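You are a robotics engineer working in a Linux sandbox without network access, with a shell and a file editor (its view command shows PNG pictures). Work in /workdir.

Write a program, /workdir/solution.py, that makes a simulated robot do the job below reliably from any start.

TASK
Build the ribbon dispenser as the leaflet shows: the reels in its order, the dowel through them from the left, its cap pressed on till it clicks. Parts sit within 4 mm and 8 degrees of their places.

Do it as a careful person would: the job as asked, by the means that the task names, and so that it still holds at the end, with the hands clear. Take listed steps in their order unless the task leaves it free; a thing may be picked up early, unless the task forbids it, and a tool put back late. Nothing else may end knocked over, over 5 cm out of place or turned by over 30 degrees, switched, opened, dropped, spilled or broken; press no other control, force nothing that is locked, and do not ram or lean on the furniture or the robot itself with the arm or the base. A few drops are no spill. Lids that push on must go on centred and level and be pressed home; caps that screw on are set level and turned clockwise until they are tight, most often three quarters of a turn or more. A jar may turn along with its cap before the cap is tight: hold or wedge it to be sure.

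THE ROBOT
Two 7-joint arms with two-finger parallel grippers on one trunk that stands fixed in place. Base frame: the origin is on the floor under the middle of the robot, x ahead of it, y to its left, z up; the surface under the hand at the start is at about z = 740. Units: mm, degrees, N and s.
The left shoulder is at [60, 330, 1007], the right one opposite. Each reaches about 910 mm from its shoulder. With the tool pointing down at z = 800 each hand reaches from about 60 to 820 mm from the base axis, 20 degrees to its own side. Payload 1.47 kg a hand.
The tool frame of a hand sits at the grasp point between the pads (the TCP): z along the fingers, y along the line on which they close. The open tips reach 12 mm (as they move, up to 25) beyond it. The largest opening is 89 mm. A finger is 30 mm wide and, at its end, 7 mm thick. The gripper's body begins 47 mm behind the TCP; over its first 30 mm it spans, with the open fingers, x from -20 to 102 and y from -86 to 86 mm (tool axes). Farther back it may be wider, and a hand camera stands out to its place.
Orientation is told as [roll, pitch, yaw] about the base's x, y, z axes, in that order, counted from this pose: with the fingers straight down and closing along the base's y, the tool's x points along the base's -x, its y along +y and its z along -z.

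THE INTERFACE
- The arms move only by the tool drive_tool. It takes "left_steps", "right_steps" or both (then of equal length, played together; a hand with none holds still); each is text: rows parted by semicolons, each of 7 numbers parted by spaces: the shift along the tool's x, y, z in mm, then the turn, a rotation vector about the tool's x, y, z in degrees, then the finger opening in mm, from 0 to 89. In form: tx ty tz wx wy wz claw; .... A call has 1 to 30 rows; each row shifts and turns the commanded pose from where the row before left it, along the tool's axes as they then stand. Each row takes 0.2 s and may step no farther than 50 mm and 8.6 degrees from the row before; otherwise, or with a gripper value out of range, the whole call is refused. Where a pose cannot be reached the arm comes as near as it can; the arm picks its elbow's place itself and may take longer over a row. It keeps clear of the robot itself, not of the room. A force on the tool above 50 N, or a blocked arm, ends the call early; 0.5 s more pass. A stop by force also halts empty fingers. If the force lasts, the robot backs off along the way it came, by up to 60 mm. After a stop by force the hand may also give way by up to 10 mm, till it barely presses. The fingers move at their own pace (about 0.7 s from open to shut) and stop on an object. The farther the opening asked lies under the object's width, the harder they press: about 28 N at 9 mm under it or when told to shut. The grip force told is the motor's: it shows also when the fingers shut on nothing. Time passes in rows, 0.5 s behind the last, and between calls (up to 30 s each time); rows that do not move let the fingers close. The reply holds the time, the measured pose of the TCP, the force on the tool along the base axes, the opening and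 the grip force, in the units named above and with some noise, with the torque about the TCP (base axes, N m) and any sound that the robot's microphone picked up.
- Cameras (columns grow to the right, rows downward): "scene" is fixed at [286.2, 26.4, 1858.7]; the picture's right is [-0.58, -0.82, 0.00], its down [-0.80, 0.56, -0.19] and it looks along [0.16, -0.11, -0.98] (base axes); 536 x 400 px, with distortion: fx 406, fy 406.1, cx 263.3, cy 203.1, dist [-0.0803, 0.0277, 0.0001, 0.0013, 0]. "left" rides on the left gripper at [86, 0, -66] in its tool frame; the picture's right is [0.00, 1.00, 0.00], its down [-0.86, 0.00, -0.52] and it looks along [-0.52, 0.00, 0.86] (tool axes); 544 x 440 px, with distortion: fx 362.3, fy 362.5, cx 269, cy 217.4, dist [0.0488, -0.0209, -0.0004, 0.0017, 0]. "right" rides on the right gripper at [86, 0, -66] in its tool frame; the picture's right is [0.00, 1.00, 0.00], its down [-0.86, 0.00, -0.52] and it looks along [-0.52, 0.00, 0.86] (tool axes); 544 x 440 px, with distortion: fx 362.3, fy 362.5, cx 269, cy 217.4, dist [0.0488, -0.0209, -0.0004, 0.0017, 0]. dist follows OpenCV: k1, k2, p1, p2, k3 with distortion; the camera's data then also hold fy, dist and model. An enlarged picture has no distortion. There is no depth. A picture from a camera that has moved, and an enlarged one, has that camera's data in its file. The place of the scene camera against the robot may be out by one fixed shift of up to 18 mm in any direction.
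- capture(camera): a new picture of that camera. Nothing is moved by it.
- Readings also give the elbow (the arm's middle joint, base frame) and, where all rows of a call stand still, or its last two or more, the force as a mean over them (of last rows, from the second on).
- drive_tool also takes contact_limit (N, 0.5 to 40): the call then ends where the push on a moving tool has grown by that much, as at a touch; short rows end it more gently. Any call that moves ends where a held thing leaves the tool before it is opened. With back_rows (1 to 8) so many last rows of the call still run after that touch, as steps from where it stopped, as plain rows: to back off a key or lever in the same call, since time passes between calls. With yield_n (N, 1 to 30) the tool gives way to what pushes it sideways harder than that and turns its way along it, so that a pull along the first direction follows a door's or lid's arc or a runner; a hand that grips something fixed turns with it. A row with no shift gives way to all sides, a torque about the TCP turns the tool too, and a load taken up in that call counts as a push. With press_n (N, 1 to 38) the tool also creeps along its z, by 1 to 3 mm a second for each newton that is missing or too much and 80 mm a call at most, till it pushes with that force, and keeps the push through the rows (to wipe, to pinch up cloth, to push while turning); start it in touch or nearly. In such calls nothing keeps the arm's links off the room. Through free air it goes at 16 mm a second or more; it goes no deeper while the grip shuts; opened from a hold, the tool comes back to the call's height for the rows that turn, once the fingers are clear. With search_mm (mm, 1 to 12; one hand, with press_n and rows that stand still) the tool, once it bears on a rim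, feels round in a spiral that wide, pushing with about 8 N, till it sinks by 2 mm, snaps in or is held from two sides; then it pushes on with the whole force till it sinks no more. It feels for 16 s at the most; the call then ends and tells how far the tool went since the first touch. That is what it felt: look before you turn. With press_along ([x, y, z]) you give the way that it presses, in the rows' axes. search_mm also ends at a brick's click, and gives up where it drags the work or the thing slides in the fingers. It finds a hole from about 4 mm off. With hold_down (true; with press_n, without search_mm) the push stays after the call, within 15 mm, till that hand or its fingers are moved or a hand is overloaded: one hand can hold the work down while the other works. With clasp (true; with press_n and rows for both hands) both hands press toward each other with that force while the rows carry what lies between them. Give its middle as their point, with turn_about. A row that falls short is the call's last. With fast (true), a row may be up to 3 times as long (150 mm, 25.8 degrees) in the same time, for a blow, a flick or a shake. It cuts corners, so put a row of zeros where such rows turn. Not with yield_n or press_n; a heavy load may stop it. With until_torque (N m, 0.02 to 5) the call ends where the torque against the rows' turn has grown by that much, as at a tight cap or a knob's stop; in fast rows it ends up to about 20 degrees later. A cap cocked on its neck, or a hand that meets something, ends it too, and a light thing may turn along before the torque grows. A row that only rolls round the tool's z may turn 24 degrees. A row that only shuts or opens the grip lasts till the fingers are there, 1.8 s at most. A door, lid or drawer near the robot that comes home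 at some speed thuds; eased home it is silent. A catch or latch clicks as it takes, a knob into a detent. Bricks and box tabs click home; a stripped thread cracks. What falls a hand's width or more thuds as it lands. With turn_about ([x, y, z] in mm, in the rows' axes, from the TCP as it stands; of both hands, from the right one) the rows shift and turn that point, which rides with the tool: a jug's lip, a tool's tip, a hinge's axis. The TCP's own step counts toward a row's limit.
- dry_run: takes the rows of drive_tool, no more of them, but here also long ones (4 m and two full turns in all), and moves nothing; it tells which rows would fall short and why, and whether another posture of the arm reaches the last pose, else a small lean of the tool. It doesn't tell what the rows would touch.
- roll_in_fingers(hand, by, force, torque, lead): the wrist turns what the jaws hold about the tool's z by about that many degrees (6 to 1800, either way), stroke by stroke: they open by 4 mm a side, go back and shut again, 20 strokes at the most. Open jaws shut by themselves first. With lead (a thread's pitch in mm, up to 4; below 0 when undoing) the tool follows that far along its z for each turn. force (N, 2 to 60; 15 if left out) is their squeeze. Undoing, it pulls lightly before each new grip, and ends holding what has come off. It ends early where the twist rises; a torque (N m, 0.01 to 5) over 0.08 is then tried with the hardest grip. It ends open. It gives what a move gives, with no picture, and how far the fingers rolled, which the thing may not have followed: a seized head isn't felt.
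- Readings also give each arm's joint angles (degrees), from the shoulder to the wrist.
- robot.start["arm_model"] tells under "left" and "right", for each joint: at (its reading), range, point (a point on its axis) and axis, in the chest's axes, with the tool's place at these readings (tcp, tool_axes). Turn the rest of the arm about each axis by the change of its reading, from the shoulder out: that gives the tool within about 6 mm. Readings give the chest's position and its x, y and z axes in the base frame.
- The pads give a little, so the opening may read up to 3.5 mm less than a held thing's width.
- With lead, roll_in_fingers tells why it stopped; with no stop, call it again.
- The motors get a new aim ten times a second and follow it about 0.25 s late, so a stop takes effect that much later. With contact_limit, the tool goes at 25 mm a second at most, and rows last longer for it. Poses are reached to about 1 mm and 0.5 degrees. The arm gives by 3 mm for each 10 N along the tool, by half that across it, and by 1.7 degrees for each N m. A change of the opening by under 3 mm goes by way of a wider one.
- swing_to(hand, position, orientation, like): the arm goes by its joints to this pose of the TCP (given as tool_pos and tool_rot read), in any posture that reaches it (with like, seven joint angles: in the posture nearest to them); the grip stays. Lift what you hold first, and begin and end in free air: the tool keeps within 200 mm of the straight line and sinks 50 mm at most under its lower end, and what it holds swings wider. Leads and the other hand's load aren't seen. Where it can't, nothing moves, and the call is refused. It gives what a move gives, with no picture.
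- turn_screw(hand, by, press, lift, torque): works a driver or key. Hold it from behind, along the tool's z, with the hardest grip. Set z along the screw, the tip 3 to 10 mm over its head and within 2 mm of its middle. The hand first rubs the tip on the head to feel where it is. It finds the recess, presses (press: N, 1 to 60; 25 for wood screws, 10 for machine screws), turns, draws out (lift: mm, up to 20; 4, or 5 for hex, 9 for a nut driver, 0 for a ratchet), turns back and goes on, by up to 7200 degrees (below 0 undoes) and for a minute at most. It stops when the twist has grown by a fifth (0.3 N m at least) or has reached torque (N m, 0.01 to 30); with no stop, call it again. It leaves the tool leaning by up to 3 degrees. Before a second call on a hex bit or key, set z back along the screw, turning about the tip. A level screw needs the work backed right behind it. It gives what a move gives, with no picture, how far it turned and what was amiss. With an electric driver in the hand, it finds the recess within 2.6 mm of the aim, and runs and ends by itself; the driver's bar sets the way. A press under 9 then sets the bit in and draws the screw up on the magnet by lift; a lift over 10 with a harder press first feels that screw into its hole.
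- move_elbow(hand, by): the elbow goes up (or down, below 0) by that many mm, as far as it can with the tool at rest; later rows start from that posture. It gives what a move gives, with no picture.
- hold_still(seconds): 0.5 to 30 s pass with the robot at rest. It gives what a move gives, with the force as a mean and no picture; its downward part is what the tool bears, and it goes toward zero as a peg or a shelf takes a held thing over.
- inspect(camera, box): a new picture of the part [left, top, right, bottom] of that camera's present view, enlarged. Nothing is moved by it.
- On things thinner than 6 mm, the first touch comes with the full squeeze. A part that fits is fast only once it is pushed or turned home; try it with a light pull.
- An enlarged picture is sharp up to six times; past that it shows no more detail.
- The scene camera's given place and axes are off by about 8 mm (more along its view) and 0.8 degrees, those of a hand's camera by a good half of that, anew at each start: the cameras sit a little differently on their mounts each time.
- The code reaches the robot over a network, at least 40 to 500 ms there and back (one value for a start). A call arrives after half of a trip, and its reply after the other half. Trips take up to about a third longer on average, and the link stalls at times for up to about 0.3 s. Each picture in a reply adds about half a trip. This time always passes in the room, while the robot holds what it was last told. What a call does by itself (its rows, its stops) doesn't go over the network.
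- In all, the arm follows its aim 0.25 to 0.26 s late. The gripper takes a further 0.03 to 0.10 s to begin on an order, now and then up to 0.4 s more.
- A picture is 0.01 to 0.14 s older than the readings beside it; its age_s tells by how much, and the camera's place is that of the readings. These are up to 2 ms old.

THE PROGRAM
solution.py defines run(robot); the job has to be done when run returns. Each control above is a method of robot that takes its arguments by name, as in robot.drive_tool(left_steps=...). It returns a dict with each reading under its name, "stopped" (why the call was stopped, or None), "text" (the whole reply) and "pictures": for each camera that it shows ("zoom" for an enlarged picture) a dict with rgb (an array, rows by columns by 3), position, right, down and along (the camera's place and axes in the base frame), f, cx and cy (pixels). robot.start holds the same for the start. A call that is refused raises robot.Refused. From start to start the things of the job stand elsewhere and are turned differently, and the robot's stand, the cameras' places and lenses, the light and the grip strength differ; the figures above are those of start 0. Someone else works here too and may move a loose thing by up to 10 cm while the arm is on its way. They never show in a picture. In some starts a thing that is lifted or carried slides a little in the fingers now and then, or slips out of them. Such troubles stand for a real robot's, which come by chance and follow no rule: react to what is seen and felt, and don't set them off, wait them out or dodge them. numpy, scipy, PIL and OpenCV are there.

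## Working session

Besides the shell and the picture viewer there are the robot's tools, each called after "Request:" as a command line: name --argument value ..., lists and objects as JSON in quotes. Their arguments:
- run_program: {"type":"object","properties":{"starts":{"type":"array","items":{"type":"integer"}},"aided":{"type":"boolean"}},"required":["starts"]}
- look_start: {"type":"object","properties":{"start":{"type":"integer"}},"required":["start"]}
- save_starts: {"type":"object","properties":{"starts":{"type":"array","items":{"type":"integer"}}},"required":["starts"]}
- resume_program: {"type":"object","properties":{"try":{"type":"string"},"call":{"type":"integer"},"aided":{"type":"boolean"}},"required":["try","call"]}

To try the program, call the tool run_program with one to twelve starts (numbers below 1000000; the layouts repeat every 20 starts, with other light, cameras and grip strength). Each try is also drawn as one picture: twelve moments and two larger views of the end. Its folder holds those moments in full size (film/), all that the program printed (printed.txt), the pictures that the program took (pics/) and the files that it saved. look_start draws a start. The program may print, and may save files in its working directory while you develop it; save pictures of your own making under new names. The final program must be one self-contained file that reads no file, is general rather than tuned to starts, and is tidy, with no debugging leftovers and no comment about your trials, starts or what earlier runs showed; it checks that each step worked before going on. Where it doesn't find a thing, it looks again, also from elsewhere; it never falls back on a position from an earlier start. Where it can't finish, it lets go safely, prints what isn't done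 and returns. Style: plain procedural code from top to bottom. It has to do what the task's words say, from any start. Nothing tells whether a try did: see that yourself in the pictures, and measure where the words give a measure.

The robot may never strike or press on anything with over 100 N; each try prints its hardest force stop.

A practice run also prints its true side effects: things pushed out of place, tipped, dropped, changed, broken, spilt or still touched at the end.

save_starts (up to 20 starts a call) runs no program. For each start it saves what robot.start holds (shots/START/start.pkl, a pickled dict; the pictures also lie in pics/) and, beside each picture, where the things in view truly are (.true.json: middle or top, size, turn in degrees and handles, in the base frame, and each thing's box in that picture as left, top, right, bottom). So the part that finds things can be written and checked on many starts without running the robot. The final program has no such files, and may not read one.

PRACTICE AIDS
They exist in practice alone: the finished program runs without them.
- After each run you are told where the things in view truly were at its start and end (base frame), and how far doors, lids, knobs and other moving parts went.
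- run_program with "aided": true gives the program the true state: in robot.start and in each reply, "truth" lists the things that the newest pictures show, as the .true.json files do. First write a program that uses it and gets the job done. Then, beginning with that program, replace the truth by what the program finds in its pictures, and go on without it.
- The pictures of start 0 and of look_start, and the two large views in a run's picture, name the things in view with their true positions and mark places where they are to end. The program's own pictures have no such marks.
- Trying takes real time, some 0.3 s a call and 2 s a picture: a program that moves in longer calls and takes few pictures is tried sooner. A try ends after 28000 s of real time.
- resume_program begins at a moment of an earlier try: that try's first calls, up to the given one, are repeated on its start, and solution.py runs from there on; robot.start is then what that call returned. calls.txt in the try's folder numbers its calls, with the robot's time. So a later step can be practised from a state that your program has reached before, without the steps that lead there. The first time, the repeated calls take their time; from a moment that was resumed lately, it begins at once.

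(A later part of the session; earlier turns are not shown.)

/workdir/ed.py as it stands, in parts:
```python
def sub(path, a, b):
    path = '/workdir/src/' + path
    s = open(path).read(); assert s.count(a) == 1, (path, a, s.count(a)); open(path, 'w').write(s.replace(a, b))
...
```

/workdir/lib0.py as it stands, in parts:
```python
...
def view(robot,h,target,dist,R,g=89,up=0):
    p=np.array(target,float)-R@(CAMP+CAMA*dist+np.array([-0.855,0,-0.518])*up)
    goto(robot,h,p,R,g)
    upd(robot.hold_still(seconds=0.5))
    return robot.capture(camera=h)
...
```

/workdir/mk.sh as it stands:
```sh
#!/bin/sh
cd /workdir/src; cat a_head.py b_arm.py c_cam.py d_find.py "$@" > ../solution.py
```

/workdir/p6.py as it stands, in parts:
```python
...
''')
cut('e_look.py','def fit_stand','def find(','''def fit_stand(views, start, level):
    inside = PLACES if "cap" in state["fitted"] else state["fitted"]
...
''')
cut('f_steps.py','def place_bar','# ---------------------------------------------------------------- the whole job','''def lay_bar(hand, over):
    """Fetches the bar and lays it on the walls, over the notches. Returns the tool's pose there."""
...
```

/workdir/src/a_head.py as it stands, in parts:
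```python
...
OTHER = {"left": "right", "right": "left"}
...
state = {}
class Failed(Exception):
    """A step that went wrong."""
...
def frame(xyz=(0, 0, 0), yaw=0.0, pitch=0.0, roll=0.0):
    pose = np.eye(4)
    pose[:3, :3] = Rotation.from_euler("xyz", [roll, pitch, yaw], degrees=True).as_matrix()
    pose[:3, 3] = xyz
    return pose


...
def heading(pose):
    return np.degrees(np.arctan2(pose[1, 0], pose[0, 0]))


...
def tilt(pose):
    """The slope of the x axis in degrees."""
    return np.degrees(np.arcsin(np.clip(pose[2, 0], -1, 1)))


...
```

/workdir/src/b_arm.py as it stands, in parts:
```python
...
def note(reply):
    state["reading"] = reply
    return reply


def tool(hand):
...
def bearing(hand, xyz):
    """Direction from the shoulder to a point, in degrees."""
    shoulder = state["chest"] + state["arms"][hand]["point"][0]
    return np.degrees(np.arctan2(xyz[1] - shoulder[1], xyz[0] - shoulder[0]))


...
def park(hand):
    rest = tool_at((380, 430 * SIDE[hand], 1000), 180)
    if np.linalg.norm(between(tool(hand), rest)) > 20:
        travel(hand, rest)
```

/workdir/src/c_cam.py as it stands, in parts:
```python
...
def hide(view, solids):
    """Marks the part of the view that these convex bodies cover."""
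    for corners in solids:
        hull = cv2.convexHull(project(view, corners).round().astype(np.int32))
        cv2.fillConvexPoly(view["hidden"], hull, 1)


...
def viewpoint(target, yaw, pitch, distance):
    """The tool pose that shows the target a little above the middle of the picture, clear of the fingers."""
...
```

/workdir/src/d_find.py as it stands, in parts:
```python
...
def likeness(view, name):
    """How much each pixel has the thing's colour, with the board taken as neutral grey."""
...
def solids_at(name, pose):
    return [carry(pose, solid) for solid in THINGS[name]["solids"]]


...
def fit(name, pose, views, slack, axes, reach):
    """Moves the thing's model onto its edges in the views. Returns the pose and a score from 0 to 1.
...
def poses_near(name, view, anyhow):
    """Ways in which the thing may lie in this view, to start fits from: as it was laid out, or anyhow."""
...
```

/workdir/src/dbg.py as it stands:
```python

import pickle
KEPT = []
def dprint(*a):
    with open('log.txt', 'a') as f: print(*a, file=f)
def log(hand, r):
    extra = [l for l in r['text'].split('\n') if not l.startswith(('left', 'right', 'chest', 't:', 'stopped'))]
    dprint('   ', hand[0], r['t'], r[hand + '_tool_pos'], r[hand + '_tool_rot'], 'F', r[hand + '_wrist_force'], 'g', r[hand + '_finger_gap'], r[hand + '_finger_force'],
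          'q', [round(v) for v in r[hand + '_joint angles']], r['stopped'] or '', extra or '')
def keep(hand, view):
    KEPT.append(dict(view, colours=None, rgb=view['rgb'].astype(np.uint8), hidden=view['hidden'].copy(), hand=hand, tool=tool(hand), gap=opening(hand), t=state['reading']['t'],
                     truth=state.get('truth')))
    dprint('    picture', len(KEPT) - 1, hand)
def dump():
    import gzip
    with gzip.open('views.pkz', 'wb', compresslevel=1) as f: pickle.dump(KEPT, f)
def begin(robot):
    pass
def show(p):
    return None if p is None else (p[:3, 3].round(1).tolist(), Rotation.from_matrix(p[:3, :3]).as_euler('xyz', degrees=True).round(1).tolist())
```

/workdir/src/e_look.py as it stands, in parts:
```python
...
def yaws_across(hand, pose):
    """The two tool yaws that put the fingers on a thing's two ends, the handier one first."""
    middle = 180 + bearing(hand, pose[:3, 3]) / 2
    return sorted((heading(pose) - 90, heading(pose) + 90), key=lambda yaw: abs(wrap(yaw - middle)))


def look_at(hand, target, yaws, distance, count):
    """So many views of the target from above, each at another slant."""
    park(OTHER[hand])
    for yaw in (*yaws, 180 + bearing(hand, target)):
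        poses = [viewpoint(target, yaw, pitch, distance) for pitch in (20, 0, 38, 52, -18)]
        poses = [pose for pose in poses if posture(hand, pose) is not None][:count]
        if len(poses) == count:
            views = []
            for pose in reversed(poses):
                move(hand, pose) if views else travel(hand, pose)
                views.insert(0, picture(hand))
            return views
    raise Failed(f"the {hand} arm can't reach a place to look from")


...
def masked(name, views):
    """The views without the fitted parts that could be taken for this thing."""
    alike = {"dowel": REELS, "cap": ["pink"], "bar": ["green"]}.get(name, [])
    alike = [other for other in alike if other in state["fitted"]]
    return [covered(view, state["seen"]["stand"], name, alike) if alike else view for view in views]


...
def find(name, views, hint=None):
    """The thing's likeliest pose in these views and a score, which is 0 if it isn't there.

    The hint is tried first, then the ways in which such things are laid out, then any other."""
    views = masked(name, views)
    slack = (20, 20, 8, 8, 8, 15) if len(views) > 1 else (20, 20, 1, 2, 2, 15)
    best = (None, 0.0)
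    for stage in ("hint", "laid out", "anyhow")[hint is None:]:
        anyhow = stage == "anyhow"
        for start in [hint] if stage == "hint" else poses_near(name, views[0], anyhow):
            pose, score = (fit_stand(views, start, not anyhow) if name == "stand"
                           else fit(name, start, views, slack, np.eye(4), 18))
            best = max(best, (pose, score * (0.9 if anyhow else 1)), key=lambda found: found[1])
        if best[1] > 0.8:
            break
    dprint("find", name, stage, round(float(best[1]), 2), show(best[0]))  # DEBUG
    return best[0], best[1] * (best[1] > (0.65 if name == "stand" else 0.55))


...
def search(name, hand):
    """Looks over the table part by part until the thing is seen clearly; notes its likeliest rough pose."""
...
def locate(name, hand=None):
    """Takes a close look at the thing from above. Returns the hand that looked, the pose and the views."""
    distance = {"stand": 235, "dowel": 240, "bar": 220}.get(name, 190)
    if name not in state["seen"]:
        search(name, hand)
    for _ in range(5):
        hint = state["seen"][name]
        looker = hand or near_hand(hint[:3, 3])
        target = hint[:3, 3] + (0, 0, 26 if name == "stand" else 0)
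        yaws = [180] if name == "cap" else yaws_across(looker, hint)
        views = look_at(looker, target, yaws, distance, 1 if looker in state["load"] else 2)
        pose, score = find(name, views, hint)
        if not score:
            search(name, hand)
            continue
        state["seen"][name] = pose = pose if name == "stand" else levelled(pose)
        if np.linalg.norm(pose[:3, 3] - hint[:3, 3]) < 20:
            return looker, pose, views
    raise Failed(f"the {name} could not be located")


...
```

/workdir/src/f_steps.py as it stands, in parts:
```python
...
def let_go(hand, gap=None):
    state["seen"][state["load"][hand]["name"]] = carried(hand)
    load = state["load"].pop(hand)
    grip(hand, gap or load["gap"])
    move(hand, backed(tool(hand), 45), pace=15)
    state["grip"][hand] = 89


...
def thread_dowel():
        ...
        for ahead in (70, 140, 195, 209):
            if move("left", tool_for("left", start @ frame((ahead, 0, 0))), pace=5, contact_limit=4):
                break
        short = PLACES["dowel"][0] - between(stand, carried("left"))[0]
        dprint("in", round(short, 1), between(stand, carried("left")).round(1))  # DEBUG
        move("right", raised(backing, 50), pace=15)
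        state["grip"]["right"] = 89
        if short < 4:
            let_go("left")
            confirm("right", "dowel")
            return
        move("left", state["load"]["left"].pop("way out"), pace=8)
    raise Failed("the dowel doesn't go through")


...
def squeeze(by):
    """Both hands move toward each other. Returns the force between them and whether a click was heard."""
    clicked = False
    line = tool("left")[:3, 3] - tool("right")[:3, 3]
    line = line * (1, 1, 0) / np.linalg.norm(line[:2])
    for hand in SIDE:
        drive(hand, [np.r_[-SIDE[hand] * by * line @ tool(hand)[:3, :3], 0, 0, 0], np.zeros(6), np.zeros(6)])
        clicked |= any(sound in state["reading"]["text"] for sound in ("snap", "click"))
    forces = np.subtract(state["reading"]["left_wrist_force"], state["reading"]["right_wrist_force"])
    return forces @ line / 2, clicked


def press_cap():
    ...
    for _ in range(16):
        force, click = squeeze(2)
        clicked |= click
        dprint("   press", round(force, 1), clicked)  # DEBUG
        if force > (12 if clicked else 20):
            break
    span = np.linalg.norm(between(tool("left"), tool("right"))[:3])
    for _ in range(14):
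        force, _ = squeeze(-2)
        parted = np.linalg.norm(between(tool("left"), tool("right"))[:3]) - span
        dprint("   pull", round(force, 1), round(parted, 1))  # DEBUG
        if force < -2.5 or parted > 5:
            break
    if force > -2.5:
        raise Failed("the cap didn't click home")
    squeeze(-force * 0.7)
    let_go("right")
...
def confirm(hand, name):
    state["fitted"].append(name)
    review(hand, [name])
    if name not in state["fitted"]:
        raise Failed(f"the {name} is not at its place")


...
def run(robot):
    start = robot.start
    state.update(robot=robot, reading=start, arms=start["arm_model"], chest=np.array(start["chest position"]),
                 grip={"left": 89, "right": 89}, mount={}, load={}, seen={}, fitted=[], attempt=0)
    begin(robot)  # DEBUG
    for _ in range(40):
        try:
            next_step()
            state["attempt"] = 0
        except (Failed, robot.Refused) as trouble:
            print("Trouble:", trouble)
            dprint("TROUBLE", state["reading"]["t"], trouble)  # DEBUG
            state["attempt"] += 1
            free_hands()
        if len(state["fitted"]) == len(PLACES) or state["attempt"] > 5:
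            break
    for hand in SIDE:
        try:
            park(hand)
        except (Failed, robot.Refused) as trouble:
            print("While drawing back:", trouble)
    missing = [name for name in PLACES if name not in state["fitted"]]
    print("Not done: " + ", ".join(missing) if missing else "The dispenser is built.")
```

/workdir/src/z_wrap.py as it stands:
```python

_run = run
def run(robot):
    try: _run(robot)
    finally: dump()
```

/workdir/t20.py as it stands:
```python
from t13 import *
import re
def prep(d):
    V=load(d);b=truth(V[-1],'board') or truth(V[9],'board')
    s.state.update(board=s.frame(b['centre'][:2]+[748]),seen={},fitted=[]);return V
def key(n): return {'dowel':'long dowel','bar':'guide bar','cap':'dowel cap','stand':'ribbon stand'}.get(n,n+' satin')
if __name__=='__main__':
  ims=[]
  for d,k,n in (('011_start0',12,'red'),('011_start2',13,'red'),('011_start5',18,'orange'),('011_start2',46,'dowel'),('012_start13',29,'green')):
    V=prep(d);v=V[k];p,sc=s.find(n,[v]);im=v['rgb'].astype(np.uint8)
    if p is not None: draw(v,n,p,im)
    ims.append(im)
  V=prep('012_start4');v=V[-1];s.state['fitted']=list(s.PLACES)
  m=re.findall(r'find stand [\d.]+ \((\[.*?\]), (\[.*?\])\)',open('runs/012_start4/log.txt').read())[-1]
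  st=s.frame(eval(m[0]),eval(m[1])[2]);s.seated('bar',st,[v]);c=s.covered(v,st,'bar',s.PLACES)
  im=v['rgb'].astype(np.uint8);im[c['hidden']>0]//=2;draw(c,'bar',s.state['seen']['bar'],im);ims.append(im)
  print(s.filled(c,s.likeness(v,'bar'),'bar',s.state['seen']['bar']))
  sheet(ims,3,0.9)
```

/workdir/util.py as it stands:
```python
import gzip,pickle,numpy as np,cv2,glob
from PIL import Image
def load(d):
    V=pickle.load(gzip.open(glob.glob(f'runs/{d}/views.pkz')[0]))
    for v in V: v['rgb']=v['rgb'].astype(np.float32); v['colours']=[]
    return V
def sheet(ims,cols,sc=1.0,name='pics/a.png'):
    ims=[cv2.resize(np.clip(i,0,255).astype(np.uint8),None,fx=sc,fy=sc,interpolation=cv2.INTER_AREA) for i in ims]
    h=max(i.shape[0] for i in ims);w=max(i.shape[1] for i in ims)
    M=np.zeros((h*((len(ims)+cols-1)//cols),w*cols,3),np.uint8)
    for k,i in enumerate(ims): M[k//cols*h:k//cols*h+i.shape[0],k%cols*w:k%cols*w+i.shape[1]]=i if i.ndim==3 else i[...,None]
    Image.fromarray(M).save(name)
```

View /workdir/pics/a.png

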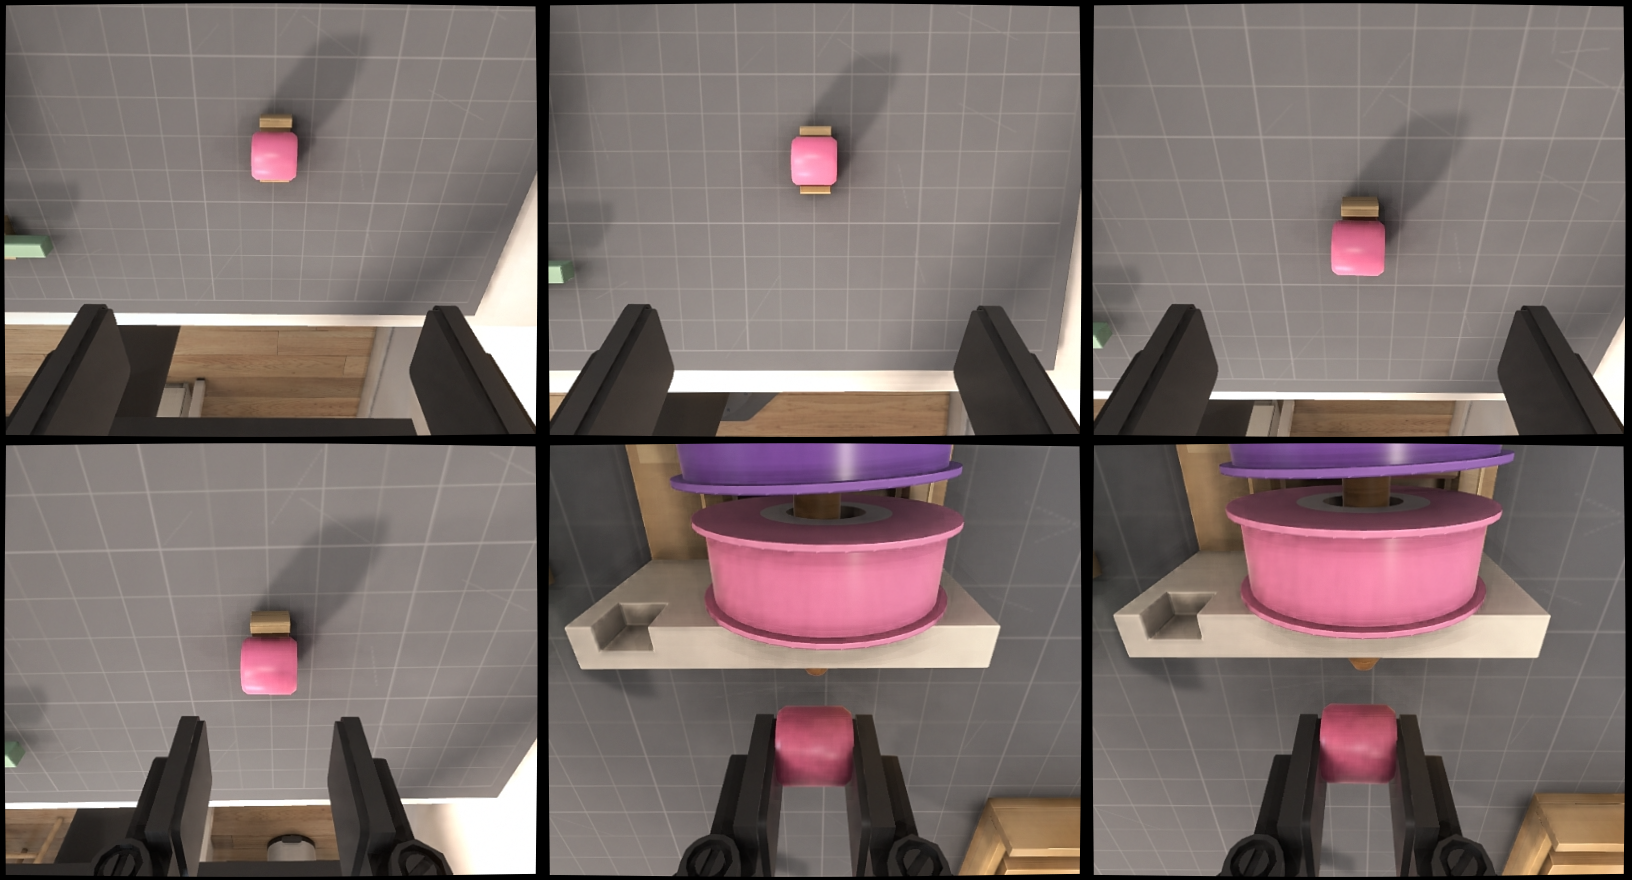

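```bash
cd /workdir; grep -hoE "heard: [a-z ,]*" runs/*/log.txt | sort | uniq -c; grep -l "heard: pop" runs/*/log.txt; for f in runs/01[2-9]*/log.txt runs/02*/log.txt; do echo $f $(grep -E "^ *(pull|press) " $f | awk '{printf "%s%s ", ($1=="pull"?"":"+"), $2; if ($3=="True") printf "! "}'); done | cut -c1-200; cat t13.py | head -30
```

```text
      1 heard: pop
     27 heard: snap
      7 heard: thud
      1 heard: thud, thud
runs/021_start32/log.txt
runs/012_start1/log.txt
runs/012_start10/log.txt +2.7 +4.8 +7.2 +9.4 ! +11.2 ! +13.5 ! 11.8 8.4 6.1 3.2 0.4 -4.0
runs/012_start11/log.txt +2.7 +5.4 +8.1 +11.7 ! +14.4 ! 12.0 7.2 4.7 -0.7 -4.0
runs/012_start12/log.txt +2.1 +5.3 +8.6 ! +11.7 ! +15.3 ! 11.3 8.1 4.0 0.5 -5.1
runs/012_start13/log.txt +1.4 +4.8 +6.1 +9.3 ! +13.4 ! 10.4 5.6 2.8 -0.6 -5.8
runs/012_start3/log.txt
runs/012_start4/log.txt +0.8 +2.1 +4.3 +7.6 +9.7 +11.0 ! +13.8 ! 11.2 9.3 7.0 4.8 2.6 -2.4 -3.8
runs/012_start6/log.txt +2.5 +4.4 +7.0 +9.6 +11.3 ! +13.1 ! 10.9 7.7 6.6 3.0 -0.2 -2.9
runs/012_start7/log.txt +1.0 +2.6 +6.0 +9.5 ! +13.2 ! 9.0 4.8 -0.5 -5.4
runs/012_start9/log.txt +2.9 +5.3 +7.4 +9.7 ! +13.5 ! 10.5 7.0 3.9 2.1 -2.8
runs/013_start1/log.txt
runs/013_start14/log.txt +1.3 +4.6 +7.8 +10.5 ! +15.8 ! 11.7 8.0 5.1 0.8 -4.0
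runs/014_start15/log.txt +2.3 +4.8 +6.5 +9.9 ! +13.7 ! 10.3 6.5 3.7 -0.1 -4.1
runs/014_start18/log.txt +2.4 +5.2 +7.8 ! +11.4 ! +14.5 ! 12.8 8.2 4.1 -0.5 -4.5
runs/014_start19/log.txt +0.9 +4.8 +9.3 +11.6 ! +14.6 ! 12.0 6.9 3.6 -0.3 -5.4
runs/014_start3/log.txt +3.8 +5.1 +8.2 +10.0 ! +11.9 ! +15.1 ! 12.1 10.1 7.4 5.4 2.6 -1.7 -5.5
runs/015_start0/log.txt +3.9 +6.9 +9.9 +13.4 +15.3 +17.6 +21.8 18.7 15.1 11.6 9.0 5.5 2.7 0.3 -0.2 +3.3 +6.6 +9.8 +11.6 +15.5 +20.0 +21.8 19.4 15.5 12.0 8.0 5.6 2.9 -0.2 0.1 +4.2 +6.6 +10.9 +14.8 +17.
runs/015_start16/log.txt
runs/015_start17/log.txt +0.2 +4.0 +6.4 +9.5 +11.3 ! +13.2 ! 9.7 5.8 3.1 -0.1 -4.5
runs/016_start1/log.txt +2.2 +6.0 +9.3 +12.6 ! 9.1 4.9 0.8 -4.0
runs/016_start14/log.txt
runs/016_start2/log.txt
runs/016_start8/log.txt +0.6 +4.2 +7.1 +9.0 ! +12.0 ! 9.3 6.3 4.1 0.3 -3.6
runs/017_start14/log.txt
runs/018_start2/log.txt
runs/019_start13/log.txt
runs/019_start4/log.txt +1.2 +3.8 +6.6 +8.4 +10.0 ! +12.2 ! 10.2 7.0 4.4 3.5 0.8 -2.4 -5.0
runs/019_start7/log.txt +3.5 +7.6 +9.5 ! +12.9 ! 9.6 3.6 0.1 -4.8
runs/020_start13/log.txt +3.0 +5.2 +9.6 +10.8 ! +14.5 ! 11.4 6.4 4.1 -2.3 -5.8
runs/020_start4/log.txt +2.1 +4.6 +7.0 +8.8 +10.8 ! +13.0 ! 10.8 9.4 6.1 3.9 2.1 -2.5 -4.9
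runs/020_start6/log.txt +1.4 +4.2 +6.1 +8.0 +10.7 +11.5 +10.6 +13.8 +15.2 +17.2 +18.2 +18.7 +20.4 18.4 16.1 13.8 10.7 9.4 6.3 3.0 2.4 0.4 -0.2 +1.1 +4.3 +6.3 +8.9 +10.9 ! +13.4 ! 10.3 8.0 5.8 3.1 1.3 
runs/021_start24/log.txt +1.0 +3.5 +6.4 +7.8 +9.6 ! +11.8 ! +15.2 ! 12.6 10.2 7.0 5.0 3.2 -0.7 -4.3
runs/021_start26/log.txt
runs/021_start28/log.txt +1.7 +5.2 +7.7 +9.7 ! +11.4 ! +14.5 ! 12.1 9.6 7.0 3.8 1.6 -3.1
runs/021_start32/log.txt +1.5 +3.7 +6.8 +9.8 ! +12.0 ! +13.7 ! 10.1 6.7 3.1 -0.3 0.2 0.3 +1.6 +3.9 +7.9 +10.4 ! +13.4 ! 9.4 7.7 4.2 -0.6 -4.5
from t10 import *
s.dprint=lambda *a:print(*a)
def big(v,k=3):
    L=v['lens'].copy();L[:2]*=k;L[:2,2]+=(k-1)/2
    return cv2.resize(v['rgb'],None,fx=k,fy=k,interpolation=cv2.INTER_CUBIC).clip(0,255).astype(np.uint8),dict(v,lens=L)
def dr(v,vb,name,pose,im,col=(0,255,0)):
    p,n,_=s.outline(v,name,pose)
    for q in s.project(vb,p): cv2.circle(im,tuple((q*16).round().astype(int)),16,col,-1,shift=4)
def truth(v,key):
    T=v['truth']['things'] if isinstance(v['truth'],dict) else v['truth']
    return ([t for t in T if key in t['name']] or [None])[0]
if __name__=='__main__':
  V=load('011_start5'); s.state.update(board=s.frame((550,-46,748)),seen={},fitted=[])
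  ims=[]
  v=V[60]; p=v['tool']@s.frame((-0.6,0,19.8),0,0,180)
  im,vb=big(v,5); dr(v,vb,'bar',p,im,(255,0,0)); ims.append(im[0:600,1100:1600])
  print(v['rgb'][40,232:292].mean(1).round()); print(s.likeness(v,'bar')[40,232:292].round(1))
  v=V[58]; p=s.frame((445.5,-66.5,761),90.3)
  im,vb=big(v,5); dr(v,vb,'bar',p,im,(255,0,0)); ims.append(im[500:1100,560:1060])
  v=V[62]; p=s.frame((504,-44,793),-88)
  im,vb=big(v,5); dr(v,vb,'bar',p,im,(255,0,0)); ims.append(im[650:1250,500:1000])
  sheet(ims,3)
```

```bash
cd /workdir; ls runs/*/views.pkz | wc -l; cat > t31.py <<'E'
from t20 import *
import os,pickle
s.dprint=lambda *a:None
cases=[]
for d in sorted(os.listdir('runs')):
    if not os.path.exists(f'runs/{d}/views.pkz') or d<'012': continue
    L=open(f'runs/{d}/log.txt').read().split('\n')
    idx=[i for i,l in enumerate(L) if l.startswith('find cap hint')]
    if not idx: continue
    V=load(d)
    b=[l for l in L if l.startswith('board')][-1]
    m=re.search(r'\((\[.*?\]), (\[.*?\])\)',b); board=s.frame(eval(m[1]),eval(m[2])[2])
    for i in idx[:3]:
        pics=[int(l.split()[1]) for l in L[:i] if l.strip().startswith('picture')][-2:]
        nxt=[int(l.split()[1]) for l in L[i:i+14] if l.strip().startswith('picture')][:1]
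        m=re.search(r'\((\[.*?\]), (\[.*?\])\)',L[i]); r=eval(m[2])
        st=[l for l in L[:i] if l.startswith('find stand')][-1]; ms=re.search(r'\((\[.*?\]), (\[.*?\])\)',st)
        cases.append(dict(run=d,board=board,stand=s.frame(eval(ms[1]),eval(ms[2])[2]),pose=s.frame(eval(m[1]),r[2],r[1],r[0]),views=[V[k] for k in pics[::-1]+nxt],line=L[i]))
pickle.dump(cases,open('capcases.pk','wb'))
print(len(cases))
E
python t31.py
cat > t32.py <<'E'
from t20 import *
import pickle
s.dprint=lambda *a:None
def overlap(view,name,pose):
    like=s.likeness(view,name)
    body={**view,'hidden':np.zeros_like(view['hidden'])}
    s.hide(body,s.solids_at(name,pose))
    near=(cv2.dilate(body['hidden'],np.ones((21,21)))>0)&(view['hidden']==0)
    return 1-np.abs(like-body['hidden'])[near].sum()/max(1,body['hidden'].sum())
for c in pickle.load(open('capcases.pk','rb')):
    s.state.update(board=c['board'],seen={'stand':c['stand']},fitted=list(s.PLACES)[:8])
    V=s.masked('cap',c['views'])
    out=[]
    for n in (2,3):
        for yaw in (0,90):
            p0=s.frame(c['pose'][:3,3],s.heading(c['pose'])+yaw)
            p,sc=s.fit('cap',p0,V[:n],(20,20,8,8,8,15),np.eye(4),18)
            out.append('%.2f/%.2f t%3d'%(sc,min(overlap(v,'cap',p) for v in V[:n]),s.tilt(p)))
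    print(c['run'],round(s.heading(c['pose'])),len(V),' | '.join(out))
E
python t32.py
```

```text
41
29
013_start14 89 3 0.95/0.89 t  0 | 0.95/0.84 t 10 | 0.97/0.89 t -1 | 0.81/0.82 t 11
014_start15 90 3 0.97/0.90 t  0 | 0.98/0.87 t  6 | 0.97/0.89 t -1 | 0.78/0.84 t  1
015_start0 -174 3 1.00/0.92 t  0 | 0.99/0.93 t  9 | 1.00/0.92 t  0 | 0.71/0.83 t  1
015_start0 6 3 1.00/0.93 t  0 | 0.99/0.94 t -9 | 0.99/0.92 t  0 | 0.73/0.82 t  0
015_start0 6 3 1.00/0.92 t  0 | 0.97/0.93 t-10 | 1.00/0.91 t  0 | 0.70/0.82 t  0
015_start17 89 3 0.95/0.86 t -1 | 0.94/0.82 t 10 | 0.94/0.86 t -1 | 0.76/0.81 t  6
015_start17 117 3 0.99/0.87 t  0 | 0.77/0.86 t 10 | 0.99/0.88 t  0 | 0.68/0.82 t  6
016_start1 0 3 0.77/0.81 t  0 | 0.95/0.77 t  3 | 0.77/0.73 t  5 | 0.96/0.76 t  1
016_start14 89 3 0.91/0.85 t -1 | 0.90/0.83 t 10 | 0.93/0.85 t  0 | 0.76/0.82 t  7
016_start14 -52 3 0.58/0.82 t  1 | 0.57/0.83 t -1 | 0.63/0.83 t  2 | 0.55/0.80 t -3
016_start14 -42 3 0.59/0.82 t  1 | 0.60/0.82 t -1 | 0.61/0.78 t  1 | 0.69/0.80 t -3
016_start8 97 3 1.00/0.88 t  0 | 0.96/0.88 t  9 | 1.00/0.87 t -3 | 0.71/0.78 t  0
019_start4 -12 3 0.62/0.86 t  2 | 0.54/0.85 t -4 | 0.59/0.84 t -3 | 0.64/0.85 t -3
019_start4 -90 3 1.00/0.94 t  0 | 0.96/0.94 t -8 | 1.00/0.93 t  0 | 0.83/0.84 t -3
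019_start7 92 3 0.99/0.87 t -2 | 0.91/0.83 t 11 | 0.97/0.87 t -2 | 0.79/0.80 t 12
019_start7 -88 3 0.98/0.92 t  0 | 0.84/0.88 t  4 | 0.99/0.92 t  0 | 0.76/0.81 t  6
020_start4 -88 3 1.00/0.94 t  0 | 0.94/0.93 t -8 | 0.72/0.00 t -1 | 0.66/0.00 t -8
020_start4 90 3 1.00/0.92 t  1 | 0.92/0.92 t  8 | 1.00/0.92 t  1 | 0.73/0.79 t  0
020_start4 147 3 0.53/0.70 t  5 | 0.69/0.74 t -2 | 0.53/0.70 t  5 | 0.69/0.74 t -2
020_start6 89 3 0.95/0.89 t  0 | 0.94/0.86 t  6 | 0.97/0.89 t -1 | 0.74/0.85 t  0
020_start6 114 3 0.64/0.81 t -8 | 0.49/0.80 t  7 | 1.00/0.94 t 32 | 0.66/0.74 t  1
020_start6 -88 3 1.00/0.93 t  0 | 0.97/0.94 t -8 | 1.00/0.94 t -1 | 0.82/0.83 t -1
021_start24 90 3 1.00/0.90 t  0 | 0.98/0.88 t  5 | 1.00/0.90 t  0 | 0.81/0.83 t  0
021_start26 0 3 0.97/0.90 t -9 | 0.95/0.92 t  0 | 0.88/0.88 t-10 | 0.97/0.92 t -1
021_start26 179 3 0.91/0.87 t  8 | 1.00/0.89 t  1 | 0.78/0.87 t 12 | 1.00/0.88 t  1
021_start26 -2 3 0.88/0.88 t -8 | 0.99/0.92 t  0 | 0.79/0.87 t -9 | 0.99/0.91 t -1
021_start28 89 3 0.96/0.90 t  0 | 0.95/0.88 t  7 | 0.94/0.90 t -1 | 0.76/0.83 t  3
021_start32 90 3 0.91/0.88 t -1 | 0.95/0.83 t  9 | 0.93/0.88 t -1 | 0.80/0.80 t 11
021_start32 -91 3 0.97/0.89 t  0 | 0.90/0.88 t-26 | 0.99/0.89 t  1 | 0.73/0.81 t -6
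```

```bash
cd /workdir; cp -r src src_021; cat ed.py; cat > e30.py <<'E'
from ed import *
sub('e_look.py','''def look_at(hand, target, yaws, distance, count):
    """So many views of the target from above, each at another slant."""
    park(OTHER[hand])
    for yaw in (*yaws, 180 + bearing(hand, target)):
        poses = [viewpoint(target, yaw, pitch, distance) for pitch in (20, 0, 38, 52, -18)]
''','''def look_at(hand, target, yaws, distance, count, pitches=(20, 0, 38, 52, -18)):
    """So many views of the target from above, each at another slant."""
    park(OTHER[hand])
    for yaw in (*yaws, 180 + bearing(hand, target)):
        poses = [viewpoint(target, yaw, pitch, distance) for pitch in pitches]
''')
sub('e_look.py','''    best = (None, 0.0)
    for stage in ("hint", "laid out", "anyhow")[hint is None:]:
        anyhow = stage == "anyhow"
        for start in [hint] if stage == "hint" else poses_near(name, views[0], anyhow):
''','''    hints = [] if hint is None else [hint, hint @ frame(yaw=90)] if name == "cap" else [hint]
    best = (None, 0.0)
    for stage in ("hint", "laid out", "anyhow"):
        anyhow = stage == "anyhow"
        for start in hints if stage == "hint" else poses_near(name, views[0], anyhow):
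''')
sub('e_look.py','''        yaws = [180] if name == "cap" else yaws_across(looker, hint)
        views = look_at(looker, target, yaws, distance, 1 if looker in state["load"] else 2)
''','''        if name == "cap":  # from above its outline is nearly square, so it is also looked at from two sides
            views = look_at(looker, target, [180], distance, 1)
            for yaws in ([180], [90, 270]):
                views += look_at(looker, target, yaws, distance, 1, pitches=(-16, -8, 0, 52, 38))
        else:
            views = look_at(looker, target, yaws_across(looker, hint), distance, 1 if looker in state["load"] else 2)
''')
sub('b_arm.py','''    state["reading"] = reply
    return reply
''','''    state["reading"] = reply
    state["sounds"] += reply["text"].partition("heard:")[2]
    return reply
''')
sub('f_steps.py','''    """Both hands move toward each other. Returns the force between them and whether a click was heard."""
    clicked = False
''','''    """Both hands move toward each other. Returns the force between them."""
''')
sub('f_steps.py','''        clicked |= any(sound in state["reading"]["text"] for sound in ("snap", "click"))
''','')
sub('f_steps.py','return forces @ line / 2, clicked','return forces @ line / 2')
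sub('f_steps.py','''    clicked = False
    for _ in range(16):
        force, click = squeeze(2)
        clicked |= click
''','''    state["sounds"] = ""
    for _ in range(16):
        force = squeeze(2)
        clicked = "snap" in state["sounds"] or "click" in state["sounds"]
''')
sub('f_steps.py','force, _ = squeeze(-2)','force = squeeze(-2)')
sub('f_steps.py','''    let_go("left")
    confirm("right", "cap")
''','''    let_go("left")
    if "pop" in state["sounds"]:
        raise Failed("the cap has sprung off again")
    confirm("right", "cap")
''')
sub('f_steps.py','fitted=[], attempt=0)','fitted=[], sounds="", attempt=0)')
E
python e30.py; ./mk.sh e_look.py dbg.py f_steps.py z_wrap.py; grep -n "heard" runs/021_start32/calls.txt runs/021_start32/printed.txt | head -3; cat runs/021_start32/printed.txt | tail; grep -n "TROUBLE" runs/021_start2[48]/log.txt; tail -12 runs/021_start28/log.txt | cut -c1-150;  grep -n "seated cap" runs/021_start28/log.txt
```

```text
def sub(path, a, b):
    path = '/workdir/src/' + path
    s = open(path).read(); assert s.count(a) == 1, (path, a, s.count(a)); open(path, 'w').write(s.replace(a, b))
def cut(path, a, b, new):
    path = '/workdir/src/' + path
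    s = open(path).read(); i = s.index(a); j = s.index(b, i) if b else len(s); open(path, 'w').write(s[:i] + new + s[j:])
Trouble: the cap didn't click home
The dispenser is built.
    r 701.4 [492.6, 2.2, 908.5] [0.1, 0.4, -90.0] F [0.6, 0.4, 0.7] g 88.5 0.2 q [35, 17, 3, 105, -1, 58, -52]  
   swing
    r 704.0 [525.1, -4.7, 927.4] [-0.1, 0.0, -179.9] F [-0.7, -0.7, -0.3] g 88.5 0.0 q [35, 20, 0, 97, 0, 62, 35]  
    r 705.0 [525.1, -5.1, 927.3] [-0.1, 0.0, -180.0] F [-0.4, -0.2, -0.1] g 88.5 0.0 q [35, 20, 0, 97, 0, 62, 35]  
    picture 86 right
    r 707.1 [474.1, -4.4, 916.4] [0.3, 20.1, 179.9] F [-0.1, -0.1, -0.7] g 88.5 0.0 q [44, 5, -2, 124, -22, 37, 58]  
    picture 87 right
find stand hint 0.98 ([526.4, -4.5, 748.0], [0.0, 0.0, -90.0])
seated bar 1.0 [ 1.   0.4  0.7 -0.   0.  -0.2]
   swing
    r 710.0 [379.5, -430.4, 1000.3] [0.1, 0.1, -179.9] F [0.3, -0.6, 0.3] g 88.5 0.0 q [-17, -28, -1, 138, 0, 70, -17]  
    r 711.0 [380.7, -429.7, 999.3] [0.2, -0.1, -179.9] F [-0.8, 0.0, 0.0] g 88.5 0.1 q [-17, -27, 0, 138, 0, 70, -17]  
557:seated cap 1.0 [-0.7  0.8 -0.   0.   0.   0. ]
```

```bash
cd /workdir; python - <<'E'
from ed import *
sub('b_arm.py','reply["text"].partition("heard:")[2]','reply["text"].partition("heard:")[2].partition("\\n")[0]')
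E
./mk.sh e_look.py dbg.py f_steps.py z_wrap.py; python -c "import solution"
```

```text
(no output)
```

Request:
run_program --starts '[26,21,22,23,25,27]'

```text
start 26: the program ran to its end; ended at 682 s after 436 calls; force stops 0; side effects: none; picture: runs/022_start26/film.png
truly, at the start (base frame, mm): ribbon stand middle [682.0, -158.0, 774.0], turned 4.0 degrees; red satin reel middle [707.0, 230.0, 781.0], turned 179.0 degrees; orange satin reel middle [705.0, -293.0, 781.0], turned 179.0 degrees; yellow satin reel middle [707.0, 140.0, 781.0], turned 179.0 degrees; green satin reel middle [707.0, 275.0, 781.0], turned 179.0 degrees; blue satin reel middle [705.0, -338.0, 781.0], turned 179.0 degrees; purple satin reel middle [706.0, -248.0, 781.0], turned 179.0 degrees; pink satin reel middle [707.0, 185.0, 781.0], turned 179.0 degrees; long dowel middle [552.0, 181.0, 765.0], turned -86.0 degrees; guide bar middle [491.0, -62.0, 761.0], turned -90.0 degrees; dowel cap middle [551.0, -283.0, 764.0], turned -90.0 degrees
truly, at the end (base frame, mm): ribbon stand middle [586.0, -41.0, 774.0], turned -90.0 degrees; red satin reel middle [592.0, 29.0, 782.0], turned -179.0 degrees; orange satin reel middle [594.0, 5.0, 781.0], turned -180.0 degrees; yellow satin reel middle [594.0, -18.0, 781.0], turned -180.0 degrees; green satin reel middle [594.0, -42.0, 781.0], turned -180.0 degrees; blue satin reel middle [595.0, -66.0, 782.0], turned -180.0 degrees; purple satin reel middle [594.0, -87.0, 782.0], turned -179.0 degrees; pink satin reel middle [593.0, -112.0, 782.0], turned -179.0 degrees; long dowel middle [593.0, -37.0, 781.0], turned 0.0 degrees; guide bar middle [554.0, -41.0, 793.0], turned -90.0 degrees; dowel cap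 middle [593.0, -143.0, 781.0], turned 180.0 degrees
The dispenser is built.

start 21: the program ran to its end; ended at 675 s after 410 calls; force stops 0; side effects: none; picture: runs/022_start21/film.png
truly, at the start (base frame, mm): ribbon stand middle [474.0, -91.0, 774.0], turned 68.0 degrees; red satin reel middle [501.0, 261.0, 781.0], turned -180.0 degrees; orange satin reel middle [501.0, -262.0, 781.0], turned -180.0 degrees; yellow satin reel middle [501.0, 171.0, 781.0], turned -180.0 degrees; green satin reel middle [501.0, 306.0, 781.0], turned -180.0 degrees; blue satin reel middle [501.0, -307.0, 781.0], turned -180.0 degrees; purple satin reel middle [501.0, -217.0, 781.0], turned -180.0 degrees; pink satin reel middle [501.0, 216.0, 781.0], turned -180.0 degrees; long dowel middle [346.0, 211.0, 765.0], turned -86.0 degrees; guide bar middle [286.0, -32.0, 761.0], turned -90.0 degrees; dowel cap middle [346.0, -252.0, 764.0], turned -90.0 degrees; grey project board middle [391.0, -12.0, 757.0], turned -90.0 degrees; leaflet middle [715.0, -71.0, 873.0], turned -85.0 degrees
truly, at the end (base frame, mm): ribbon stand middle [380.0, -14.0, 774.0], turned -90.0 degrees; red satin reel middle [387.0, 56.0, 782.0], turned -179.0 degrees; orange satin reel middle [387.0, 34.0, 782.0], turned -179.0 degrees; yellow satin reel middle [388.0, 9.0, 781.0], turned -180.0 degrees; green satin reel middle [388.0, -15.0, 781.0], turned -180.0 degrees; blue satin reel middle [388.0, -38.0, 781.0], turned -180.0 degrees; purple satin reel middle [388.0, -62.0, 781.0], turned -180.0 degrees; pink satin reel middle [389.0, -85.0, 782.0], turned -180.0 degrees; long dowel middle [387.0, -10.0, 781.0], turned 0.0 degrees; guide bar middle [348.0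, -13.0, 793.0], turned -90.0 degrees; dowel cap middle [387.0, -116.0, 781.0], turned 0.0 degrees
The dispenser is built.

start 22: the program ran to its end; ended at 740 s after 443 calls; force stops 0; side effects: none; picture: runs/022_start22/film.png
truly, at the start (base frame, mm): ribbon stand middle [621.0, -157.0, 774.0], turned -72.0 degrees; red satin reel middle [659.0, 199.0, 781.0], turned -179.0 degrees; orange satin reel middle [666.0, -323.0, 781.0], turned -179.0 degrees; yellow satin reel middle [661.0, 109.0, 781.0], turned -179.0 degrees; green satin reel middle [659.0, 244.0, 781.0], turned -179.0 degrees; blue satin reel middle [666.0, -368.0, 781.0], turned -179.0 degrees; purple satin reel middle [665.0, -278.0, 781.0], turned -179.0 degrees; pink satin reel middle [660.0, 154.0, 781.0], turned -179.0 degrees; long dowel middle [505.0, 148.0, 765.0], turned -85.0 degrees; guide bar middle [448.0, -96.0, 761.0], turned -89.0 degrees; dowel cap middle [511.0, -316.0, 764.0], turned -89.0 degrees; grey project board middle [553.0, -75.0, 757.0], turned -89.0 degrees
truly, at the end (base frame, mm): ribbon stand middle [537.0, -83.0, 774.0], turned -90.0 degrees; red satin reel middle [545.0, -13.0, 781.0], turned -180.0 degrees; orange satin reel middle [545.0, -37.0, 781.0], turned 180.0 degrees; yellow satin reel middle [545.0, -60.0, 781.0], turned 180.0 degrees; green satin reel middle [544.0, -82.0, 782.0], turned -180.0 degrees; blue satin reel middle [544.0, -106.0, 782.0], turned -179.0 degrees; purple satin reel middle [545.0, -131.0, 782.0], turned 180.0 degrees; pink satin reel middle [545.0, -154.0, 781.0], turned 180.0 degrees; long dowel middle [544.0, -79.0, 781.0], turned 180.0 degrees; guide bar middle [505.0, -82.0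, 793.0], turned -90.0 degrees; dowel cap middle [543.0, -185.0, 781.0], turned 0.0 degrees
The dispenser is built.

start 23: the program ran to its end; ended at 777 s after 453 calls; force stops 0; side effects: none; picture: runs/022_start23/film.png
truly, at the start (base frame, mm): ribbon stand middle [652.0, -63.0, 774.0], turned -152.0 degrees; red satin reel middle [713.0, 193.0, 781.0], turned -175.0 degrees; orange satin reel middle [715.0, -329.0, 781.0], turned -175.0 degrees; yellow satin reel middle [713.0, 103.0, 781.0], turned -175.0 degrees; green satin reel middle [712.0, 238.0, 781.0], turned -175.0 degrees; blue satin reel middle [715.0, -374.0, 781.0], turned -175.0 degrees; purple satin reel middle [715.0, -284.0, 781.0], turned -175.0 degrees; pink satin reel middle [713.0, 148.0, 781.0], turned -175.0 degrees; long dowel middle [558.0, 143.0, 765.0], turned -85.0 degrees; guide bar middle [499.0, -100.0, 761.0], turned -90.0 degrees; dowel cap middle [560.0, -320.0, 764.0], turned -90.0 degrees; grey project board middle [604.0, -80.0, 757.0], turned -90.0 degrees
truly, at the end (base frame, mm): ribbon stand middle [583.0, -78.0, 774.0], turned -89.0 degrees; red satin reel middle [591.0, -9.0, 781.0], turned -179.0 degrees; orange satin reel middle [590.0, -32.0, 782.0], turned -179.0 degrees; yellow satin reel middle [592.0, -56.0, 781.0], turned -180.0 degrees; green satin reel middle [589.0, -80.0, 782.0], turned -180.0 degrees; blue satin reel middle [593.0, -103.0, 781.0], turned -180.0 degrees; purple satin reel middle [590.0, -127.0, 782.0], turned -179.0 degrees; pink satin reel middle [591.0, -150.0, 782.0], turned 0.0 degrees; long dowel middle [590.0, -75.0, 781.0], turned -179.0 degrees; guide bar middle [552.0, -79.0, 793.0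], turned -89.0 degrees; dowel cap middle [591.0, -181.0, 781.0], turned -180.0 degrees
The dispenser is built.

start 25: the program ran to its end; ended at 674 s after 456 calls; force stops 0; side effects: none; picture: runs/022_start25/film.png
truly, at the start (base frame, mm): ribbon stand middle [564.0, -156.0, 774.0], turned 87.0 degrees; red satin reel middle [659.0, 227.0, 781.0], turned 179.0 degrees; orange satin reel middle [661.0, -295.0, 781.0], turned 179.0 degrees; yellow satin reel middle [660.0, 137.0, 781.0], turned 179.0 degrees; green satin reel middle [659.0, 272.0, 781.0], turned 179.0 degrees; blue satin reel middle [661.0, -340.0, 781.0], turned 179.0 degrees; purple satin reel middle [661.0, -250.0, 781.0], turned 179.0 degrees; pink satin reel middle [659.0, 182.0, 781.0], turned 179.0 degrees; long dowel middle [504.0, 177.0, 765.0], turned -85.0 degrees; guide bar middle [445.0, -66.0, 761.0], turned -90.0 degrees; dowel cap middle [506.0, -287.0, 764.0], turned -90.0 degrees; grey project board middle [550.0, -46.0, 757.0], turned -90.0 degrees
truly, at the end (base frame, mm): ribbon stand middle [537.0, -38.0, 774.0], turned -90.0 degrees; red satin reel middle [546.0, 32.0, 782.0], turned 180.0 degrees; orange satin reel middle [546.0, 8.0, 782.0], turned 180.0 degrees; yellow satin reel middle [546.0, -14.0, 781.0], turned 180.0 degrees; green satin reel middle [546.0, -39.0, 781.0], turned 180.0 degrees; blue satin reel middle [546.0, -62.0, 782.0], turned 180.0 degrees; purple satin reel middle [546.0, -85.0, 782.0], turned 180.0 degrees; pink satin reel middle [546.0, -108.0, 782.0], turned 180.0 degrees; long dowel middle [544.0, -33.0, 781.0], turned -180.0 degrees; guide bar middle [505.0, -37.0, 793.0], turned -90.0 degrees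; dowel cap middle [544.0, -140.0, 781.0], turned 1.0 degrees
The dispenser is built.

start 27: the program ran to its end; ended at 730 s after 461 calls; force stops 0; side effects: none; picture: runs/022_start27/film.png
truly, at the start (base frame, mm): ribbon stand middle [461.0, -131.0, 774.0], turned 87.0 degrees; red satin reel middle [505.0, 170.0, 781.0], turned -176.0 degrees; orange satin reel middle [514.0, -352.0, 781.0], turned -176.0 degrees; yellow satin reel middle [506.0, 80.0, 781.0], turned -176.0 degrees; green satin reel middle [504.0, 215.0, 781.0], turned -176.0 degrees; blue satin reel middle [514.0, -397.0, 781.0], turned -176.0 degrees; purple satin reel middle [513.0, -307.0, 781.0], turned -176.0 degrees; pink satin reel middle [506.0, 125.0, 781.0], turned -176.0 degrees; long dowel middle [351.0, 118.0, 765.0], turned -85.0 degrees; guide bar middle [295.0, -126.0, 761.0], turned -89.0 degrees; dowel cap middle [358.0, -346.0, 764.0], turned -89.0 degrees; leaflet middle [743.0, -75.0, 873.0], turned -88.0 degrees; grey project board middle [399.0, -104.0, 757.0], turned -89.0 degrees
truly, at the end (base frame, mm): ribbon stand middle [391.0, -98.0, 774.0], turned -88.0 degrees; red satin reel middle [397.0, -29.0, 782.0], turned -178.0 degrees; orange satin reel middle [397.0, -52.0, 782.0], turned -178.0 degrees; yellow satin reel middle [399.0, -76.0, 781.0], turned -178.0 degrees; green satin reel middle [400.0, -99.0, 781.0], turned -178.0 degrees; blue satin reel middle [401.0, -122.0, 781.0], turned -178.0 degrees; purple satin reel middle [401.0, -146.0, 782.0], turned -178.0 degrees; pink satin reel middle [402.0, -170.0, 781.0], turned -178.0 degrees; long dowel middle [398.0, -95.0, 781.0], turned -149.0 degrees; guide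 bar middle [359.0, -100.0, 793.0], turned -88.0 degrees; dowel cap middle [401.0, -201.0, 781.0], turned 1.0 degrees; grey project board middle [399.0, -104.0, 757.0], turned -89.0 degrees
The dispenser is built.
```

```bash
cd /workdir; grep -E "TROUBLE|REFUSED|heard: (pop|thud)" runs/022*/log.txt | cut -c1-200; grep -E "find cap hint|^hole|held cap" runs/022*/log.txt | cut -c1-150; python - <<'E'
import json,glob,numpy as np,cv2
from util import sheet
from PIL import Image
ims=[]
for k in range(20):
    best=None
    for f in glob.glob(f'shots/{k}/pics/*.true.json'):
        T=json.load(open(f)); T=T['things'] if isinstance(T,dict) else T
        for t in T:
            if 'leaflet' in t['name']:
                b=t.get('box'); a=(b[2]-b[0])*(b[3]-b[1])
                if best is None or a>best[0]: best=(a,f,b)
    print(k,best)
E
```

```text
runs/022_start21/log.txt:find cap hint 0.98 ([345.5, -252.1, 764.5], [0.1, 0.8, 89.6])
runs/022_start21/log.txt:hole 0.019
runs/022_start21/log.txt:held cap 0.73 [ 0.   0.1 -0.5  0.  -0.2  0. ]
runs/022_start22/log.txt:find cap hint 0.99 ([510.5, -316.2, 764.0], [0.2, 1.3, 90.4])
runs/022_start22/log.txt:hole 0.016
runs/022_start22/log.txt:held cap 0.97 [-0.4  0.1 -0.5 -0.  -0.1 -0. ]
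runs/022_start23/log.txt:find cap hint 0.99 ([559.2, -320.3, 764.1], [-0.4, 2.8, 90.8])
runs/022_start23/log.txt:hole 0.014
runs/022_start23/log.txt:held cap 0.94 [-0.5  0.2  0.   0.   0.5 -0. ]
runs/022_start25/log.txt:find cap hint 0.98 ([505.7, -287.1, 764.3], [0.2, 2.5, 90.7])
runs/022_start25/log.txt:hole 0.016
runs/022_start25/log.txt:held cap 0.98 [-0.8  0.2  0.8  0.  -0.2 -0. ]
runs/022_start26/log.txt:find cap hint 0.97 ([550.1, -282.2, 764.0], [1.1, 1.9, 89.4])
runs/022_start26/log.txt:hole 0.012
runs/022_start26/log.txt:held cap 0.88 [-0.9  0.2  0.1  0.   0.7 -0. ]
runs/022_start27/log.txt:find cap hint 0.98 ([358.6, -346.0, 763.7], [1.2, 1.7, 90.9])
runs/022_start27/log.txt:hole 0.019
runs/022_start27/log.txt:held cap 0.98 [-0.   0.2 -0.2 -0.   0.1 -0. ]
0 None
1 (61182, 'shots/1/pics/000_right.true.json', [241, 247, 550, 445])
2 None
3 None
4 None
5 None
6 None
7 None
8 (39758, 'shots/8/pics/000_scene.true.json', [219, 0, 425, 193])
9 None
10 None
11 None
12 (52052, 'shots/12/pics/000_right.true.json', [242, 276, 550, 445])
13 (48276, 'shots/13/pics/000_left.true.json', [98, 294, 422, 443])
14 (46905, 'shots/14/pics/000_right.true.json', [255, 286, 550, 445])
15 None
16 None
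17 None
18 (68056, 'shots/18/pics/000_right.true.json', [109, 263, 485, 444])
19 (71238, 'shots/19/pics/000_right.true.json', [122, 258, 505, 444])
```

```bash
cd /workdir; ls shots/1/pics; cat > t33.py <<'E'
from util import *
import json
ims=[]
for k in range(20):
    best=None
    for f in glob.glob(f'shots/{k}/pics/*.true.json'):
        T=json.load(open(f)); T=T['things'] if isinstance(T,dict) else T
        for t in T:
            if 'leaflet' in t['name']: best=f
    if best: ims.append(np.array(Image.open(best.replace('.true.json','.png')).convert('RGB')))
sheet(ims,4,0.8)
E
rm -f pics/a.png; python t33.py
```

```text
000_left.json
000_left.png
000_left.true.json
000_right.json
000_right.png
000_right.true.json
000_scene.json
000_scene.png
000_scene.true.json
```

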